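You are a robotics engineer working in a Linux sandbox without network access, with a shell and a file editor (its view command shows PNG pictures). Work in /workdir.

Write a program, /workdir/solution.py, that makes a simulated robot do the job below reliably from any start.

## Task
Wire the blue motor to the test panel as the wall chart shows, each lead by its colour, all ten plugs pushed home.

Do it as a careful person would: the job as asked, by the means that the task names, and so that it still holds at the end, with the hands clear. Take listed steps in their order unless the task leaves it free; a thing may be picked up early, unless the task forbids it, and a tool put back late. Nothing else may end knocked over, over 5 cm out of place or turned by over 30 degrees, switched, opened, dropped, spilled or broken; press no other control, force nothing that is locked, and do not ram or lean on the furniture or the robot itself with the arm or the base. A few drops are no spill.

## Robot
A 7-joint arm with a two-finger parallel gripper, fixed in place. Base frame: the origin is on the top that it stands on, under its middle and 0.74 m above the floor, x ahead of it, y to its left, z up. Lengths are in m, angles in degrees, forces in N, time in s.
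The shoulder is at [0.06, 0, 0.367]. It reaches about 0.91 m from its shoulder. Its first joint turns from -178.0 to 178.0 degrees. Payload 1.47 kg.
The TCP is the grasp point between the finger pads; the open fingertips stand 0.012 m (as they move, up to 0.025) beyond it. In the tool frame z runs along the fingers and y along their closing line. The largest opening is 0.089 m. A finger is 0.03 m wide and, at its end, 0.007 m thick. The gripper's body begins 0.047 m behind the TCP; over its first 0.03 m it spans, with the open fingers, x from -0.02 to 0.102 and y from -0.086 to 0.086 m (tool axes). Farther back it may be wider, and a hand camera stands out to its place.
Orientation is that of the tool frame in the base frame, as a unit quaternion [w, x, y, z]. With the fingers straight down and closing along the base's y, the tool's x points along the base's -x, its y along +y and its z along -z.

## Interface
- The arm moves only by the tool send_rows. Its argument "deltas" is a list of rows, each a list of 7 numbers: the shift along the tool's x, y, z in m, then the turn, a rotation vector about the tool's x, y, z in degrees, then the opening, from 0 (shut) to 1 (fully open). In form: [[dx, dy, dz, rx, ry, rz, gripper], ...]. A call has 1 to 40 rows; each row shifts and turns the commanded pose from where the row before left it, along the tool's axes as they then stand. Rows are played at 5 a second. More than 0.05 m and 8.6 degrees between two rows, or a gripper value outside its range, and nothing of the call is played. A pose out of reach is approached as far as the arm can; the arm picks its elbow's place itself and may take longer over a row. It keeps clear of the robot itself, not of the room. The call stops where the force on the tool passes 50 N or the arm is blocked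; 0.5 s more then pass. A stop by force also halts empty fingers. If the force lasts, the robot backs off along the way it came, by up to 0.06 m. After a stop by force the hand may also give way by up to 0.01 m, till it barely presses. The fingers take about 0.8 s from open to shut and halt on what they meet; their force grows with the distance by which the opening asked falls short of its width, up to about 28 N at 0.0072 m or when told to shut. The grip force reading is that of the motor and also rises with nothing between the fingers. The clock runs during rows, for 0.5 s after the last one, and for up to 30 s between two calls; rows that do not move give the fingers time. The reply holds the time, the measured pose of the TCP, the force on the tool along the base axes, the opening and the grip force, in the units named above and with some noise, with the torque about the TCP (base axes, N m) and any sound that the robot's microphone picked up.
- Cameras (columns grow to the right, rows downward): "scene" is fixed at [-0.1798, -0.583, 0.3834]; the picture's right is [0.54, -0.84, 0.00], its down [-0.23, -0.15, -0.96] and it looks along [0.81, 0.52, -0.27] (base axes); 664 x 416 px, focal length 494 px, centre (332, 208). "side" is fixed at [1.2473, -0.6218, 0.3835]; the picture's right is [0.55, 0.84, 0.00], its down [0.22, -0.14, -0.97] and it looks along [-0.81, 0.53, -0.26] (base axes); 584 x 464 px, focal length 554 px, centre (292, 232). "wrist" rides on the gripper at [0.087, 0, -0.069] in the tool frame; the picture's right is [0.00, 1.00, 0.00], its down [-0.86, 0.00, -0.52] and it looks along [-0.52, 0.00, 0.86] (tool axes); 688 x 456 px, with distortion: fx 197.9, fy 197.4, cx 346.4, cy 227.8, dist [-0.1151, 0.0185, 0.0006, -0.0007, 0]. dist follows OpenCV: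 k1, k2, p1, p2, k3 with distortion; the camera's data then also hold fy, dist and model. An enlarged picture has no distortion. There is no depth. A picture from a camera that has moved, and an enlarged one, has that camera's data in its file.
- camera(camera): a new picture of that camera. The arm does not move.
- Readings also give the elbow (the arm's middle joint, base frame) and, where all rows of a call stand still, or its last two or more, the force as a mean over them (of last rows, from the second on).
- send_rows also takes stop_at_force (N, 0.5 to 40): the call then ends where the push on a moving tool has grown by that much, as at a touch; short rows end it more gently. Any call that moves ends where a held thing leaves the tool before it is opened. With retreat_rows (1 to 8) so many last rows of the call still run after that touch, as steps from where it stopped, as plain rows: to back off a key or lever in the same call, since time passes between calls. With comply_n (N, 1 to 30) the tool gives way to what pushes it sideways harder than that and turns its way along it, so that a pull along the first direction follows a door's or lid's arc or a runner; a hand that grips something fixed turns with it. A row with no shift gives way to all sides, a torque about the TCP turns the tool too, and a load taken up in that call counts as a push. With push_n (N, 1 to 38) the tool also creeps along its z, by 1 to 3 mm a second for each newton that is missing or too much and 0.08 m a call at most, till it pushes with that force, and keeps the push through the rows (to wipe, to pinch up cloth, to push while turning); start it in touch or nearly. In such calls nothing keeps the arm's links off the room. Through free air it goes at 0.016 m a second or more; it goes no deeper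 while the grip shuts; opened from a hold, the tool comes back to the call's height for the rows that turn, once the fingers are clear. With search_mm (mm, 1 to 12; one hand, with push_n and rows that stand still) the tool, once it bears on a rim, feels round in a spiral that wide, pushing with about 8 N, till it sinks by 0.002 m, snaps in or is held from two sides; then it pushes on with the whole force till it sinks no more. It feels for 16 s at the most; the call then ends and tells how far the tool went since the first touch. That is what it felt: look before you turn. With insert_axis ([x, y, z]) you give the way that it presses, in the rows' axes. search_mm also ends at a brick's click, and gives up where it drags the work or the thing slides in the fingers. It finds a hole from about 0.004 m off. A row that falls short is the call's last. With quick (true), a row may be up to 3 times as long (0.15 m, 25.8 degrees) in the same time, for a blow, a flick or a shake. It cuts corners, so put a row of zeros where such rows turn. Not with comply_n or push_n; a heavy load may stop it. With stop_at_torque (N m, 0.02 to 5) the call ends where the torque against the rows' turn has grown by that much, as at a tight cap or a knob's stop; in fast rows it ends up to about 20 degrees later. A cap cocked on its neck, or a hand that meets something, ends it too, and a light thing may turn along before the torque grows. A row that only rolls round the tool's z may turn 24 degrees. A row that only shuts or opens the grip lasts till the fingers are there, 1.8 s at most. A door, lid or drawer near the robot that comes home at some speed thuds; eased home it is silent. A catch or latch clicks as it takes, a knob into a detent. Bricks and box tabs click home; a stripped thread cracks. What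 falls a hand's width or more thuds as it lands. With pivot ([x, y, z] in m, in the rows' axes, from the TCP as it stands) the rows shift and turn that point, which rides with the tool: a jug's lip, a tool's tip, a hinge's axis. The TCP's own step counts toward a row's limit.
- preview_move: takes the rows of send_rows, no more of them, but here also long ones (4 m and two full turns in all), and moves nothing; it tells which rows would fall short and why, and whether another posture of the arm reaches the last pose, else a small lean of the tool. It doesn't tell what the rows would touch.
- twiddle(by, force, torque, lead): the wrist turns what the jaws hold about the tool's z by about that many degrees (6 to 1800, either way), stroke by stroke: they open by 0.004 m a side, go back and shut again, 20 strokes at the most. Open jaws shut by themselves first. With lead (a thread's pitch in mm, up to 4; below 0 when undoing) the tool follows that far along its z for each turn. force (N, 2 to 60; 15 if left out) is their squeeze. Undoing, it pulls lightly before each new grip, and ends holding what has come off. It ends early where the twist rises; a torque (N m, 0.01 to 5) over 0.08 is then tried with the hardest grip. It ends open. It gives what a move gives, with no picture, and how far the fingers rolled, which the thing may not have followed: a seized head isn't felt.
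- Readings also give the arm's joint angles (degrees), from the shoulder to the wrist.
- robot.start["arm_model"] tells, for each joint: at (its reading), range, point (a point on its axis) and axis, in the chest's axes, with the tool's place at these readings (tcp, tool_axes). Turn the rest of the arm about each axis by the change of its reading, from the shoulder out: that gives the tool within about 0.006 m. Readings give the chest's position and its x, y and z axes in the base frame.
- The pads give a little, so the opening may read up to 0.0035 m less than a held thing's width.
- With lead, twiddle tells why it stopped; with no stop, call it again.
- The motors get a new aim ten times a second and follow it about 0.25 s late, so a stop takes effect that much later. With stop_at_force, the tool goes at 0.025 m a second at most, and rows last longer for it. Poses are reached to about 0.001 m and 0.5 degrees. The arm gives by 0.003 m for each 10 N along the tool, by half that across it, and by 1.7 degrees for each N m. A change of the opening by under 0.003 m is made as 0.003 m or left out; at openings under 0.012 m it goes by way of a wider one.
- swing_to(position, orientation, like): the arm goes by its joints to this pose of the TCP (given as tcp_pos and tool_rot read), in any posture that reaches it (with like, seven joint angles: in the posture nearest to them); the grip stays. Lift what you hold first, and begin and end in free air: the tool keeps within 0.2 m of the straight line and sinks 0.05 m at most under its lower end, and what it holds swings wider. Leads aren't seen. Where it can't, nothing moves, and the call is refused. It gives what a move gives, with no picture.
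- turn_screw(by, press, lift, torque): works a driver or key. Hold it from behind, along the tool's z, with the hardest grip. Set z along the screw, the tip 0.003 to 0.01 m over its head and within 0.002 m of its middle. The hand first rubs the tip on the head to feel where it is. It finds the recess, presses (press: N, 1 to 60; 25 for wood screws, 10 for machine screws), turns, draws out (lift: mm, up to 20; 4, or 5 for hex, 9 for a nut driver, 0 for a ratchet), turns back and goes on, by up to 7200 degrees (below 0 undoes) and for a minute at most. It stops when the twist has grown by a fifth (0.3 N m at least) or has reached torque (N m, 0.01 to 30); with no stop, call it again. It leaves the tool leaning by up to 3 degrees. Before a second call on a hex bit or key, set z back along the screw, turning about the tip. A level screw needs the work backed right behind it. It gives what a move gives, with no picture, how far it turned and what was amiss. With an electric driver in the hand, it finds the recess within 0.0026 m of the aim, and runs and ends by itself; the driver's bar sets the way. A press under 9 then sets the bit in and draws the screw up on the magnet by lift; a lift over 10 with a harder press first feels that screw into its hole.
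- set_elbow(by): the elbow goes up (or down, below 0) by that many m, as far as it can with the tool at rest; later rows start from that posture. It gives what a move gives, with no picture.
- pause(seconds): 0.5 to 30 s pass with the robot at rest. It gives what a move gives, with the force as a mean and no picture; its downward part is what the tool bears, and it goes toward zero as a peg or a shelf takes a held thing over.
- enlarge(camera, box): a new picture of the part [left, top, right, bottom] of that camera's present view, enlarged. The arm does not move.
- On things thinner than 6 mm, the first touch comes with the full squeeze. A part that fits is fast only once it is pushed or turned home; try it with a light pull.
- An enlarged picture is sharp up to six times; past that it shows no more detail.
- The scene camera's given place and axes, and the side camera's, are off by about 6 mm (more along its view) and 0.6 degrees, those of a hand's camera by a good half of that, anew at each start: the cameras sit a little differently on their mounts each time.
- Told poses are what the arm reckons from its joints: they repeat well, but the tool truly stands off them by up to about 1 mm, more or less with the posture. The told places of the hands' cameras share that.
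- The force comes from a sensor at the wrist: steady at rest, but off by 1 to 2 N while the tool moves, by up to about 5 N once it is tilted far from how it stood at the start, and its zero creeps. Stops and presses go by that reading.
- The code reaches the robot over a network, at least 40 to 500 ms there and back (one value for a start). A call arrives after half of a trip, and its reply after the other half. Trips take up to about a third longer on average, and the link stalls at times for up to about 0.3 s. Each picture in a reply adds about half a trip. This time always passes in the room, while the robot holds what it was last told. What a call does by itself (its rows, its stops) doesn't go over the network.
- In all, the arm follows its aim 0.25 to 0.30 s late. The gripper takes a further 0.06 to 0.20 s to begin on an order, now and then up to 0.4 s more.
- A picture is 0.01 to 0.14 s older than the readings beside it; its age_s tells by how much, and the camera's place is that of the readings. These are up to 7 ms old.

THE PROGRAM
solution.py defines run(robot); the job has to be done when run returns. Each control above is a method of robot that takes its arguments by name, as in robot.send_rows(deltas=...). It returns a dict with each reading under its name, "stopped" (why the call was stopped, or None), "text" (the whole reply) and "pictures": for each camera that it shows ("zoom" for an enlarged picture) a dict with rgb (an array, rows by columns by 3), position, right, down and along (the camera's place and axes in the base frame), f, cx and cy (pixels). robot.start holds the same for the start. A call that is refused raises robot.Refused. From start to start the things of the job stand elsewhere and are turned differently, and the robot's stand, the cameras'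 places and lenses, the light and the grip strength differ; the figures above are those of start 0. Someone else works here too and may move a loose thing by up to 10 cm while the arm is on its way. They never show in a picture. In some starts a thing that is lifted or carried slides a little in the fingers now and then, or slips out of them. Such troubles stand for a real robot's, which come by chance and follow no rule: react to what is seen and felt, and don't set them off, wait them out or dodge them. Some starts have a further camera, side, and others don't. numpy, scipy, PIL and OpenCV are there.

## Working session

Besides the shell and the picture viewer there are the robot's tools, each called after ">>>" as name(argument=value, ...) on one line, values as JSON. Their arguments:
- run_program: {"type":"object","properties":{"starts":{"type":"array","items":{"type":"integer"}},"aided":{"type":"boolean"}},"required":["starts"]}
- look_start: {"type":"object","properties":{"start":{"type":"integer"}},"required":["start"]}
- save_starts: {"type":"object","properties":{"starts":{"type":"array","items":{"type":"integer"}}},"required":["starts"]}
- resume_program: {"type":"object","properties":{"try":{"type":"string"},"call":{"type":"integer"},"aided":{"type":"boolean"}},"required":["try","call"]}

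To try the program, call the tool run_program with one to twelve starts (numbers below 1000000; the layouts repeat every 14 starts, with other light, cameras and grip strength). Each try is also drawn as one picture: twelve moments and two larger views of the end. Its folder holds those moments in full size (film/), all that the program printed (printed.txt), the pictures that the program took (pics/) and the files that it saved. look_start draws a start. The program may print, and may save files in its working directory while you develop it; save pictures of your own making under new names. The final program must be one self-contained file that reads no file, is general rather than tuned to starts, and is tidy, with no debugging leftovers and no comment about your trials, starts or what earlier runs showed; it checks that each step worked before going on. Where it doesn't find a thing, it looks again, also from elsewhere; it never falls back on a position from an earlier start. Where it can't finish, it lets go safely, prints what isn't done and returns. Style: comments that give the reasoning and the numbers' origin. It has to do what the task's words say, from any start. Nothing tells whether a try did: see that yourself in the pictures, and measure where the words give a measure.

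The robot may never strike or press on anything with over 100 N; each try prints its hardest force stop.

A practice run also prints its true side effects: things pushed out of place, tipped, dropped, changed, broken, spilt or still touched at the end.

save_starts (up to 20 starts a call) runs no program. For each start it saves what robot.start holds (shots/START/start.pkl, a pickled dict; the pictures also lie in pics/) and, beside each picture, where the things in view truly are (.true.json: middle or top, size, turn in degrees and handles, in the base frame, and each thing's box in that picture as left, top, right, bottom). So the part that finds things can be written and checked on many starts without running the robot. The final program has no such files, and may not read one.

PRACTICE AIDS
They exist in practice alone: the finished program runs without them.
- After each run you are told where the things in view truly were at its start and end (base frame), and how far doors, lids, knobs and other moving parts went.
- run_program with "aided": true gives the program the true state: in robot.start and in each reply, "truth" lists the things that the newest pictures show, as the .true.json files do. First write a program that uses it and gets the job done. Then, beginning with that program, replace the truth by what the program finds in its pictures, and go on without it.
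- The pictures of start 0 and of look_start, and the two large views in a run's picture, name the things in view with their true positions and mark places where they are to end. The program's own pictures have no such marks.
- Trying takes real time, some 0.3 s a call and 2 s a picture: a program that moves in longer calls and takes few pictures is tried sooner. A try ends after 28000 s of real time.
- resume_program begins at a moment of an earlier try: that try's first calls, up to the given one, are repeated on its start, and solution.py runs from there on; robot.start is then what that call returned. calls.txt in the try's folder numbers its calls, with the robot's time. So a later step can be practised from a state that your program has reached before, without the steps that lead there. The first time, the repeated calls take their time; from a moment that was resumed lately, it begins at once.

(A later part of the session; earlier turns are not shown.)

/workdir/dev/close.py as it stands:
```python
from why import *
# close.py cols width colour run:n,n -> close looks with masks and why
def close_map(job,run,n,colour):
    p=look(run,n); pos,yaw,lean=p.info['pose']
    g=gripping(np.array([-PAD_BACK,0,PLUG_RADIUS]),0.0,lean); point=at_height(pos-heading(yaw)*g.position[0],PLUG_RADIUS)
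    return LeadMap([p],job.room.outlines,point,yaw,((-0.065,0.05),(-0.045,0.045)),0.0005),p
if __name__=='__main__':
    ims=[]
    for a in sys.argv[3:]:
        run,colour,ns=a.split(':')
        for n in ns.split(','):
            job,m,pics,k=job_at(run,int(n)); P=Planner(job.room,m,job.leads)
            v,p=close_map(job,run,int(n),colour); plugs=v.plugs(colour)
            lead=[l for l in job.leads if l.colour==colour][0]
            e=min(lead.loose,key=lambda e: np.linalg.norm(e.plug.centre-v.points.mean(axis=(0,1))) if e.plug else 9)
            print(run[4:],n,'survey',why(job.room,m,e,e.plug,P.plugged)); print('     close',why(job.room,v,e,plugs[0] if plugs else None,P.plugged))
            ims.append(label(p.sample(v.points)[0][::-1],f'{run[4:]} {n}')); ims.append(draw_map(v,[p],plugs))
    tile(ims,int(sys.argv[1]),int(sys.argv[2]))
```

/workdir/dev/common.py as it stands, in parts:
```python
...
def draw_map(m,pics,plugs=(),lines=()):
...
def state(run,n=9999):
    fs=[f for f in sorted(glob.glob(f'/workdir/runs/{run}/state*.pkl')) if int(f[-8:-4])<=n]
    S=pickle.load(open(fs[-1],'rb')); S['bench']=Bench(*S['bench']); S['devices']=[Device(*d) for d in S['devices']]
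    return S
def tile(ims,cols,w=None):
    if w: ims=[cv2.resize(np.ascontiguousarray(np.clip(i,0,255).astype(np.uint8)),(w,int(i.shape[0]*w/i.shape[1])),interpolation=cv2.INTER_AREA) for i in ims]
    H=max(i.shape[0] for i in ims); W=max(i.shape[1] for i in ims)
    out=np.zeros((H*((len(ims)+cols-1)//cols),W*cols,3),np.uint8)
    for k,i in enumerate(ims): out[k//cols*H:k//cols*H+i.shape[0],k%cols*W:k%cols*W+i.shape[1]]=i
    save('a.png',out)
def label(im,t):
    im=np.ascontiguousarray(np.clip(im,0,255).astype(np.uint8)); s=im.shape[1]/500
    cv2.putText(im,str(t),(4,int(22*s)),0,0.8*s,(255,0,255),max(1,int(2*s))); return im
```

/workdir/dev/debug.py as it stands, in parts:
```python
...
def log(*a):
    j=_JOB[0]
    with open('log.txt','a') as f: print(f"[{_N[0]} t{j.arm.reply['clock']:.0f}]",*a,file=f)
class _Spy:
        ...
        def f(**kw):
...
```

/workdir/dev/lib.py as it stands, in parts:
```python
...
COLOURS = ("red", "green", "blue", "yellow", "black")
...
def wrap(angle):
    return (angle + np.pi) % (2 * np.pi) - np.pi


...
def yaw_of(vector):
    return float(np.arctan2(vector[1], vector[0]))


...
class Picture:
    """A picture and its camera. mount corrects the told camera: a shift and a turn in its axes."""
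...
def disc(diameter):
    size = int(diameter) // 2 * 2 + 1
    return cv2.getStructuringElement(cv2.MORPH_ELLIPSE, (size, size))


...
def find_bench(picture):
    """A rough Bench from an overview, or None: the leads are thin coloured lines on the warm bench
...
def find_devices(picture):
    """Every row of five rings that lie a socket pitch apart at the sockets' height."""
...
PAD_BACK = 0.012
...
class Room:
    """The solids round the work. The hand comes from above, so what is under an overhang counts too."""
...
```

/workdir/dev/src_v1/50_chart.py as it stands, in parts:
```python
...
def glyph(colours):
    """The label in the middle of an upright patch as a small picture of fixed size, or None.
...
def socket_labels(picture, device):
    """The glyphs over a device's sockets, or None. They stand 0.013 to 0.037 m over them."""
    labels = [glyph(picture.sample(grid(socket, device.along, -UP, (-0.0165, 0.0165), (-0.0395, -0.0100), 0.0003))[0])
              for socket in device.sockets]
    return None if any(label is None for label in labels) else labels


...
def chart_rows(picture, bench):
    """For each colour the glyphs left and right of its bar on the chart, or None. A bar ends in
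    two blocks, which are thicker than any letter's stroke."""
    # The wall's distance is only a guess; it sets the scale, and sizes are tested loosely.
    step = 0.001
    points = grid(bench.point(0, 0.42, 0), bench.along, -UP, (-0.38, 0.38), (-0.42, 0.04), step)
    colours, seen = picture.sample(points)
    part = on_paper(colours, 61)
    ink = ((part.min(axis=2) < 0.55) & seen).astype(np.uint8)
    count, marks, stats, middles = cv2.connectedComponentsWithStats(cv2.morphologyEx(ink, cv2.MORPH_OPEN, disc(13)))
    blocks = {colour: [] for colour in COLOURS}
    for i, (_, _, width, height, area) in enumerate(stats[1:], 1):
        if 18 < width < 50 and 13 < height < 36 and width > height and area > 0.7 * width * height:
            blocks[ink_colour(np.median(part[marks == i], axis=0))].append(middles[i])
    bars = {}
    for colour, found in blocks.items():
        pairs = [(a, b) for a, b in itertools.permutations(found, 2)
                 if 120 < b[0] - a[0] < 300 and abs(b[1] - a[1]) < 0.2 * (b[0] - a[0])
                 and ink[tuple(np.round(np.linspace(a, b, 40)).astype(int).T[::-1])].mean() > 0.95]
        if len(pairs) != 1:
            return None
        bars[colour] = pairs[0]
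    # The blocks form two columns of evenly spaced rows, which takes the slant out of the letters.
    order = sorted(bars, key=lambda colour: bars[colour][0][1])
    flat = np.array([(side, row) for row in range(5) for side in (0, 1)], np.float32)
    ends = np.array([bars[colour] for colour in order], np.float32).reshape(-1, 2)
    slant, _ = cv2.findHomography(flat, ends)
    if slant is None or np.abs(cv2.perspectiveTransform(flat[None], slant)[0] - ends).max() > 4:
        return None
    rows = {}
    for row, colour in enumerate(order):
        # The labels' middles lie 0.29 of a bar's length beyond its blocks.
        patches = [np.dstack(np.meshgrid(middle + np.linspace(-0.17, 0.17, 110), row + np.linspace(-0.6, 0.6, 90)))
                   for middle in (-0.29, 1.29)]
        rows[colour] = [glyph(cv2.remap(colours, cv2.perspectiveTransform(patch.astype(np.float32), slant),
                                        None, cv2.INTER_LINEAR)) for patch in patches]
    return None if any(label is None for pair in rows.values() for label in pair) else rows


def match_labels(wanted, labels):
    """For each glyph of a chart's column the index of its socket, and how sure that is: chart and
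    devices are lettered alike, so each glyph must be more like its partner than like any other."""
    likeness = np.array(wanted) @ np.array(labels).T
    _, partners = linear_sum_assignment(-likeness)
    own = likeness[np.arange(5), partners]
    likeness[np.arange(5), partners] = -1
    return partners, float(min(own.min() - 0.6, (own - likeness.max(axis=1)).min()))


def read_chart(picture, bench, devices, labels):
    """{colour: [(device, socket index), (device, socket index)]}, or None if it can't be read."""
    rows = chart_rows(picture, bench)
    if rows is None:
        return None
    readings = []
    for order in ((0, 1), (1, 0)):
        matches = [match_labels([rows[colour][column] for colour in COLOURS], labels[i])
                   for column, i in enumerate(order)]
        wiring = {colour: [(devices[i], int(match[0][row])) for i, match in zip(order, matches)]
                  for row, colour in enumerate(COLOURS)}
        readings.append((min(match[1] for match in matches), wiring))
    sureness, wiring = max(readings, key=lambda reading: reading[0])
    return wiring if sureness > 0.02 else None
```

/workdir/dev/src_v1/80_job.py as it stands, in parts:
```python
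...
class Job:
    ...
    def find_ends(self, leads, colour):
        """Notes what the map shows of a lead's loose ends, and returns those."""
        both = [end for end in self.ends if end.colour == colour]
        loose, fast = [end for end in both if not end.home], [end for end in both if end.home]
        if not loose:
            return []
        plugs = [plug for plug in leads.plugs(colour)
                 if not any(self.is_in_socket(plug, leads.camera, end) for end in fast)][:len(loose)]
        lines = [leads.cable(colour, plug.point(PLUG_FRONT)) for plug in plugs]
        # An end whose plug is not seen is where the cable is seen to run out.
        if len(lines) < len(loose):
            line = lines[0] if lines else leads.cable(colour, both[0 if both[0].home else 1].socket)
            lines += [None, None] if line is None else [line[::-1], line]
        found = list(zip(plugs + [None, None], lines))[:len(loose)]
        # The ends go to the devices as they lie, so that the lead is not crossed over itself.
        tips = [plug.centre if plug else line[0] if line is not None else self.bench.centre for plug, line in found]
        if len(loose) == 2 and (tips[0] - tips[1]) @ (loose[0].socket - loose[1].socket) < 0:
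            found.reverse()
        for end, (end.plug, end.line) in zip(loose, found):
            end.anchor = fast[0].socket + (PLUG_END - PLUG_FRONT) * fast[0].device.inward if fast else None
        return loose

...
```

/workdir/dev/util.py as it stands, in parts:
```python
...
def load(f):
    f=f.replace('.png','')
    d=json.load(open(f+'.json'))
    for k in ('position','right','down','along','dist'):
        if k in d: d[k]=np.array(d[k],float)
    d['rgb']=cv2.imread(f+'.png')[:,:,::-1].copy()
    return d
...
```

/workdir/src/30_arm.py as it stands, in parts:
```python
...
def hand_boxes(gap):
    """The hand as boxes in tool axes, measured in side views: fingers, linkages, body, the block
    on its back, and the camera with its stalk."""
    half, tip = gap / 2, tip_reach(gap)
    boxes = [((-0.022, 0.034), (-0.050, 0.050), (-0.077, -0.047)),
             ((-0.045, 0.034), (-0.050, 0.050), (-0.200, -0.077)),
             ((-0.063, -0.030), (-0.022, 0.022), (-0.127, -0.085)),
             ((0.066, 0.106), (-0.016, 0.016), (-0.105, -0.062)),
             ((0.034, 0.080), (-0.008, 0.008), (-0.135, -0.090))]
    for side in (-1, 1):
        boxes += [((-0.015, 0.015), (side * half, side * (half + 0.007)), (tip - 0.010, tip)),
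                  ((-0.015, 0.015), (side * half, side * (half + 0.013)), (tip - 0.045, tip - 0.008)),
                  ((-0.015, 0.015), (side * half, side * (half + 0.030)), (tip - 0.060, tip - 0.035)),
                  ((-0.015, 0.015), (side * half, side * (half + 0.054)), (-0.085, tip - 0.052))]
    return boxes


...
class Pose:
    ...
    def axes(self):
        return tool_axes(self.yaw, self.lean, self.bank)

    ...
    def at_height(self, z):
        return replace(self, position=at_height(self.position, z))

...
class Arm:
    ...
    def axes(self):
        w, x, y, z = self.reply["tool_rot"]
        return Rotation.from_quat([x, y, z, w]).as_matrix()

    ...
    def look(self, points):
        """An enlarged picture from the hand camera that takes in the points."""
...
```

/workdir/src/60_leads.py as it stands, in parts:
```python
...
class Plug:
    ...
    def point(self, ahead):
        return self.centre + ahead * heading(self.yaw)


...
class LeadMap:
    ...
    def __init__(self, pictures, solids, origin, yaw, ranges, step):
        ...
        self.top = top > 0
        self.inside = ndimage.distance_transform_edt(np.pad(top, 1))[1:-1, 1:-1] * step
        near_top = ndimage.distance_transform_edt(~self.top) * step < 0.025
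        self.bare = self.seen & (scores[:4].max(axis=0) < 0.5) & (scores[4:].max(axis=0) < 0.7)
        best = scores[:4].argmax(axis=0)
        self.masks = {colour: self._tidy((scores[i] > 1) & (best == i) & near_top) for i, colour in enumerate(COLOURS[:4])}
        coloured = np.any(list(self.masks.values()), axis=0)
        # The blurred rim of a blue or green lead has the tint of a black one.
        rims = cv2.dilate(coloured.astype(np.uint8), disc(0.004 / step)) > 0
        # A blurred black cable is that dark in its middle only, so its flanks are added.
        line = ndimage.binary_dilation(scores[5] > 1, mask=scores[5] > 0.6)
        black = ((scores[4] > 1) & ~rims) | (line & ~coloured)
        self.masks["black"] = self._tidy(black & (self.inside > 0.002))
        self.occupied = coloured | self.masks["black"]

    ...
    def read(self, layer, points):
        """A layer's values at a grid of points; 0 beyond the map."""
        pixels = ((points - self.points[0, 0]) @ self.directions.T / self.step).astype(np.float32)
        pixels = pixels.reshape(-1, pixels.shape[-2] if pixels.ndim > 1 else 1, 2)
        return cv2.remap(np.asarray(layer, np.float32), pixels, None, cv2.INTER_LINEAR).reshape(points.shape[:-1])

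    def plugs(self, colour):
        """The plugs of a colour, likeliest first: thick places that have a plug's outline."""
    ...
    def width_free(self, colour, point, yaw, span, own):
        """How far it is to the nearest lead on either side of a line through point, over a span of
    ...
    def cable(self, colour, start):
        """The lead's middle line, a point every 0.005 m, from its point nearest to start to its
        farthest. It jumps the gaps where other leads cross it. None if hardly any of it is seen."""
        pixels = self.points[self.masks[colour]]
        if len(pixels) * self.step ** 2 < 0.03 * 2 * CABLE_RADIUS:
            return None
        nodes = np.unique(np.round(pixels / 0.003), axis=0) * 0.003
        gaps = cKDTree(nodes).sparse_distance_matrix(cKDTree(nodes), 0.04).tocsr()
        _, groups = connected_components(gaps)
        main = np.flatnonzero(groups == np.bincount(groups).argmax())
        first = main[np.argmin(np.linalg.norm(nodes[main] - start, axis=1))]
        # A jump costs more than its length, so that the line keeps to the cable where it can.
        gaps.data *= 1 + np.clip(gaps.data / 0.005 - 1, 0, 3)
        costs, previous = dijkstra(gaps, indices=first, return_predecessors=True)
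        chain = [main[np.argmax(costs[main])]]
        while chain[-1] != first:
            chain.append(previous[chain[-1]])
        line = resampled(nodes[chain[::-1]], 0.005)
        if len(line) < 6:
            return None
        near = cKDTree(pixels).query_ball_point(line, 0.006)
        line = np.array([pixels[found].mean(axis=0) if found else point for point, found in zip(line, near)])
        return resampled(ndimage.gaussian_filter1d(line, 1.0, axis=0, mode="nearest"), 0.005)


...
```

View /workdir/v/a.png

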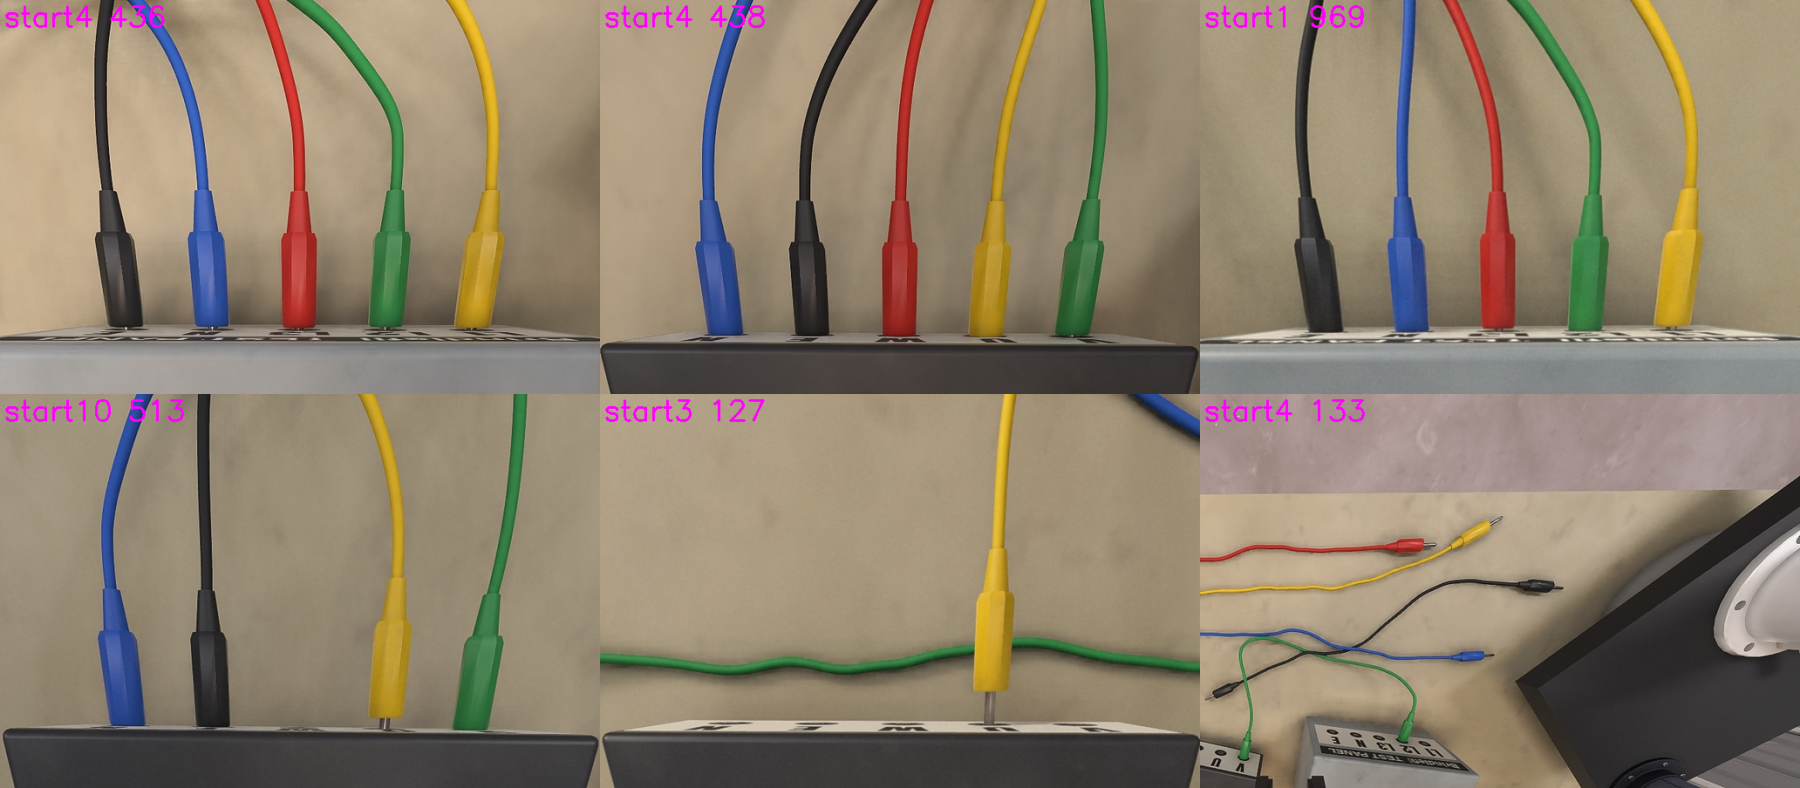

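```bash
cd /workdir && cp -r src dev/src_v2
python - <<'E'
def sub(p,a,b):
    s=open(p).read(); assert a in s,(p,a[:60]); open(p,'w').write(s.replace(a,b))
# finger model
sub('src/30_arm.py',"""        boxes += [((-0.015, 0.015), (side * half, side * (half + 0.007)), (tip - 0.010, tip)),
                  ((-0.015, 0.015), (side * half, side * (half + 0.013)), (tip - 0.045, tip - 0.008)),
                  ((-0.015, 0.015), (side * half, side * (half + 0.030)), (tip - 0.060, tip - 0.035)),
                  ((-0.015, 0.015), (side * half, side * (half + 0.054)), (-0.085, tip - 0.052))]""",
"""        boxes += [((-0.015, 0.015), (side * half, side * (half + 0.0075)), (tip - 0.017, tip)),
                  ((-0.015, 0.015), (side * half, side * (half + 0.010)), (tip - 0.050, tip - 0.015)),
                  ((-0.015, 0.015), (side * half, side * (half + 0.028)), (tip - 0.066, tip - 0.046)),
                  ((-0.015, 0.015), (side * half, side * (half + 0.054)), (-0.085, tip - 0.055))]""")
# shadows
sub('src/60_leads.py',"""        rims = cv2.dilate(coloured.astype(np.uint8), disc(0.004 / step)) > 0
        # A blurred black cable is that dark in its middle only, so its flanks are added.
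        line = ndimage.binary_dilation(scores[5] > 1, mask=scores[5] > 0.6)
        black = ((scores[4] > 1) & ~rims) | (line & ~coloured)
""","""        grey = (scores[4] > 1) & (cv2.dilate(coloured.astype(np.uint8), disc(0.004 / step)) == 0)
        # A blurred black cable is dark enough in its middle only, so its flanks are added. Right
        # beside a plug a shadow is as dark as that.
        line = ndimage.binary_dilation(scores[5] > 1, mask=scores[5] > 0.6)
        self.thick = cv2.morphologyEx((coloured | grey).astype(np.uint8), cv2.MORPH_OPEN, disc(0.008 / step))
        black = grey | (line & ~coloured & (cv2.dilate(self.thick, disc(0.012 / step)) == 0))
""")
# chart
sub('src/50_chart.py','''    """For each colour the glyphs left and right of its bar on the chart, or None. A bar ends in
    two blocks, which are thicker than any letter's stroke."""''','''    """From the top down, the colour of each bar on the chart and the glyphs left and right of it.
    A bar ends in two blocks, which are thicker than any letter's stroke."""''')
sub('src/50_chart.py',"""        if len(pairs) != 1:
            return None
        bars[colour] = pairs[0]
""","""        if len(pairs) == 1:
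            bars[colour] = pairs[0]
    if len(bars) < 4:
        return []
""")
sub('src/50_chart.py',"for row in range(5) for side in (0, 1)]","for row in range(len(bars)) for side in (0, 1)]")
sub('src/50_chart.py',"""> 4:
        return None
    rows = {}
""","""> 4:
        return []
    rows = []
""")
sub('src/50_chart.py',"""        rows[colour] = [glyph(cv2.remap(colours, cv2.perspectiveTransform(patch.astype(np.float32), slant),
                                        None, cv2.INTER_LINEAR)) for patch in patches]
    return None if any(label is None for pair in rows.values() for label in pair) else rows
""","""        pair = [glyph(cv2.remap(colours, cv2.perspectiveTransform(patch.astype(np.float32), slant), None, cv2.INTER_LINEAR))
                for patch in patches]
        if all(label is not None for label in pair):
            rows.append((colour, pair))
    return rows
""")
s=open('src/50_chart.py').read()
s=s[:s.index('def match_labels')]+'''def match_labels(wanted, labels):
    """For each glyph of a chart's column the index of its socket, then those left over, and how sure
    that is: chart and devices are lettered alike, so each glyph must be most like its partner."""
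    likeness = np.array(wanted) @ np.array(labels).T
    rows, partners = linear_sum_assignment(-likeness)
    own = likeness[rows, partners]
    likeness[rows, partners] = -1
    sureness = float(min(own.min() - 0.6, (own - likeness.max(axis=1)).min()))
    return [*map(int, partners), *set(range(5)).difference(partners)], sureness


def read_chart(picture, bench, devices, labels):
    """{colour: [(device, socket index), (device, socket index)]}, or None if it can't be read. A
    device may hide part of the last row; that lead then belongs in the two sockets left over."""
    seen = chart_rows(picture, bench)
    for rows in (seen, seen[:4]) if len(seen) >= 4 else ():
        colours = [colour for colour, _ in rows]
        colours += set(COLOURS).difference(colours)
        for order in ((0, 1), (1, 0)):
            matches = [match_labels([pair[column] for _, pair in rows], labels[i]) for column, i in enumerate(order)]
            if min(sureness for _, sureness in matches) > 0.02:
                return {colour: [(devices[i], partners[row]) for i, (partners, _) in zip(order, matches)]
                        for row, colour in enumerate(colours)}
    return None

'''
open('src/50_chart.py','w').write(s)
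E
dev/build.sh dev/debug.py
cat > dev/t25.py <<'E'
from close import *
import re
# chart in start 12
run='014_start12'; L=[look(run,n) for n in range(1,16) if glob.glob(f'/workdir/runs/{run}/look{n:04d}.pkl')]
S=state(run) if glob.glob(f'/workdir/runs/{run}/state*.pkl') else None
devs=[];labels=[]
for p in L[1:]:
    for d in find_devices(p):
        if abs(wrap(yaw_of(p.axes[:,2])-d.yaw))<0.1 and all(np.linalg.norm(d.centre-e.centre)>0.1 for e in devs) and np.linalg.norm(p.position-d.centre)<0.28:
            d.name='panel' if not devs else 'motor'; devs.append(d); labels.append(socket_labels(p,d))
b=find_bench(Picture(pickle.load(open('/workdir/shots/12/start.pkl','rb'))['pictures']['scene'])); b.centre=at_height(np.mean([d.centre for d in devs],axis=0)-0.14*b.inward,0)
for n in (17,19,21,23,25,27):
    w=read_chart(look(run,n),b,devs,labels); print(n,len(chart_rows(look(run,n),b)),w and {c:[(d.name[0],i) for d,i in v] for c,v in w.items()})
# all close looks of picks
ims=[];tot=0
for run in sorted(glob.glob('/workdir/runs/014_start*')):
    run=run.split('/')[-1]
    if run.endswith('12'): continue
    for line in open(f'/workdir/runs/{run}/log.txt'):
        m=re.match(r'\[(\d+) .*the (\w+) plug.*Pick',line)
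        if not m: continue
        n=int(m[1]); k=min(int(f[-8:-4]) for f in glob.glob(f'/workdir/runs/{run}/look*.pkl') if int(f[-8:-4])>n)
        S=state(run,n); job=R(); job.room=Room(None,S['devices'])
        v,p=close_map(job,run,k,m[2]); pl=v.plugs(m[2]); tot+=1
        free=v.width_free(m[2],pl[0].point(-PAD_BACK),pl[0].yaw,(-0.017,0.017),0.0115) if pl else 0
        if free<0.018 or pl[0].likeness<0.8: ims.append(label(draw_map(v,[p],pl),f'{run[9:]} {k} {free*1000:.0f} {pl[0].likeness if pl else 0:.2f}'))
print(tot,len(ims)); tile(ims,6,300)
E
python dev/t25.py
```

```text
17 4 {'yellow': [('p', 0), ('m', 1)], 'green': [('p', 1), ('m', 0)], 'red': [('p', 2), ('m', 2)], 'blue': [('p', 3), ('m', 4)], 'black': [('p', 4), ('m', 3)]}
19 4 {'yellow': [('p', 0), ('m', 1)], 'green': [('p', 1), ('m', 0)], 'red': [('p', 2), ('m', 2)], 'blue': [('p', 3), ('m', 4)], 'black': [('p', 4), ('m', 3)]}
21 4 {'yellow': [('p', 0), ('m', 1)], 'green': [('p', 1), ('m', 0)], 'red': [('p', 2), ('m', 2)], 'blue': [('p', 3), ('m', 4)], 'black': [('p', 4), ('m', 3)]}
23 4 {'yellow': [('p', 0), ('m', 1)], 'green': [('p', 1), ('m', 0)], 'red': [('p', 2), ('m', 2)], 'blue': [('p', 3), ('m', 4)], 'black': [('p', 4), ('m', 3)]}
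25 0 None
27 4 {'yellow': [('p', 0), ('m', 1)], 'green': [('p', 1), ('m', 0)], 'red': [('p', 2), ('m', 2)], 'blue': [('p', 3), ('m', 4)], 'black': [('p', 4), ('m', 3)]}
70 7
```

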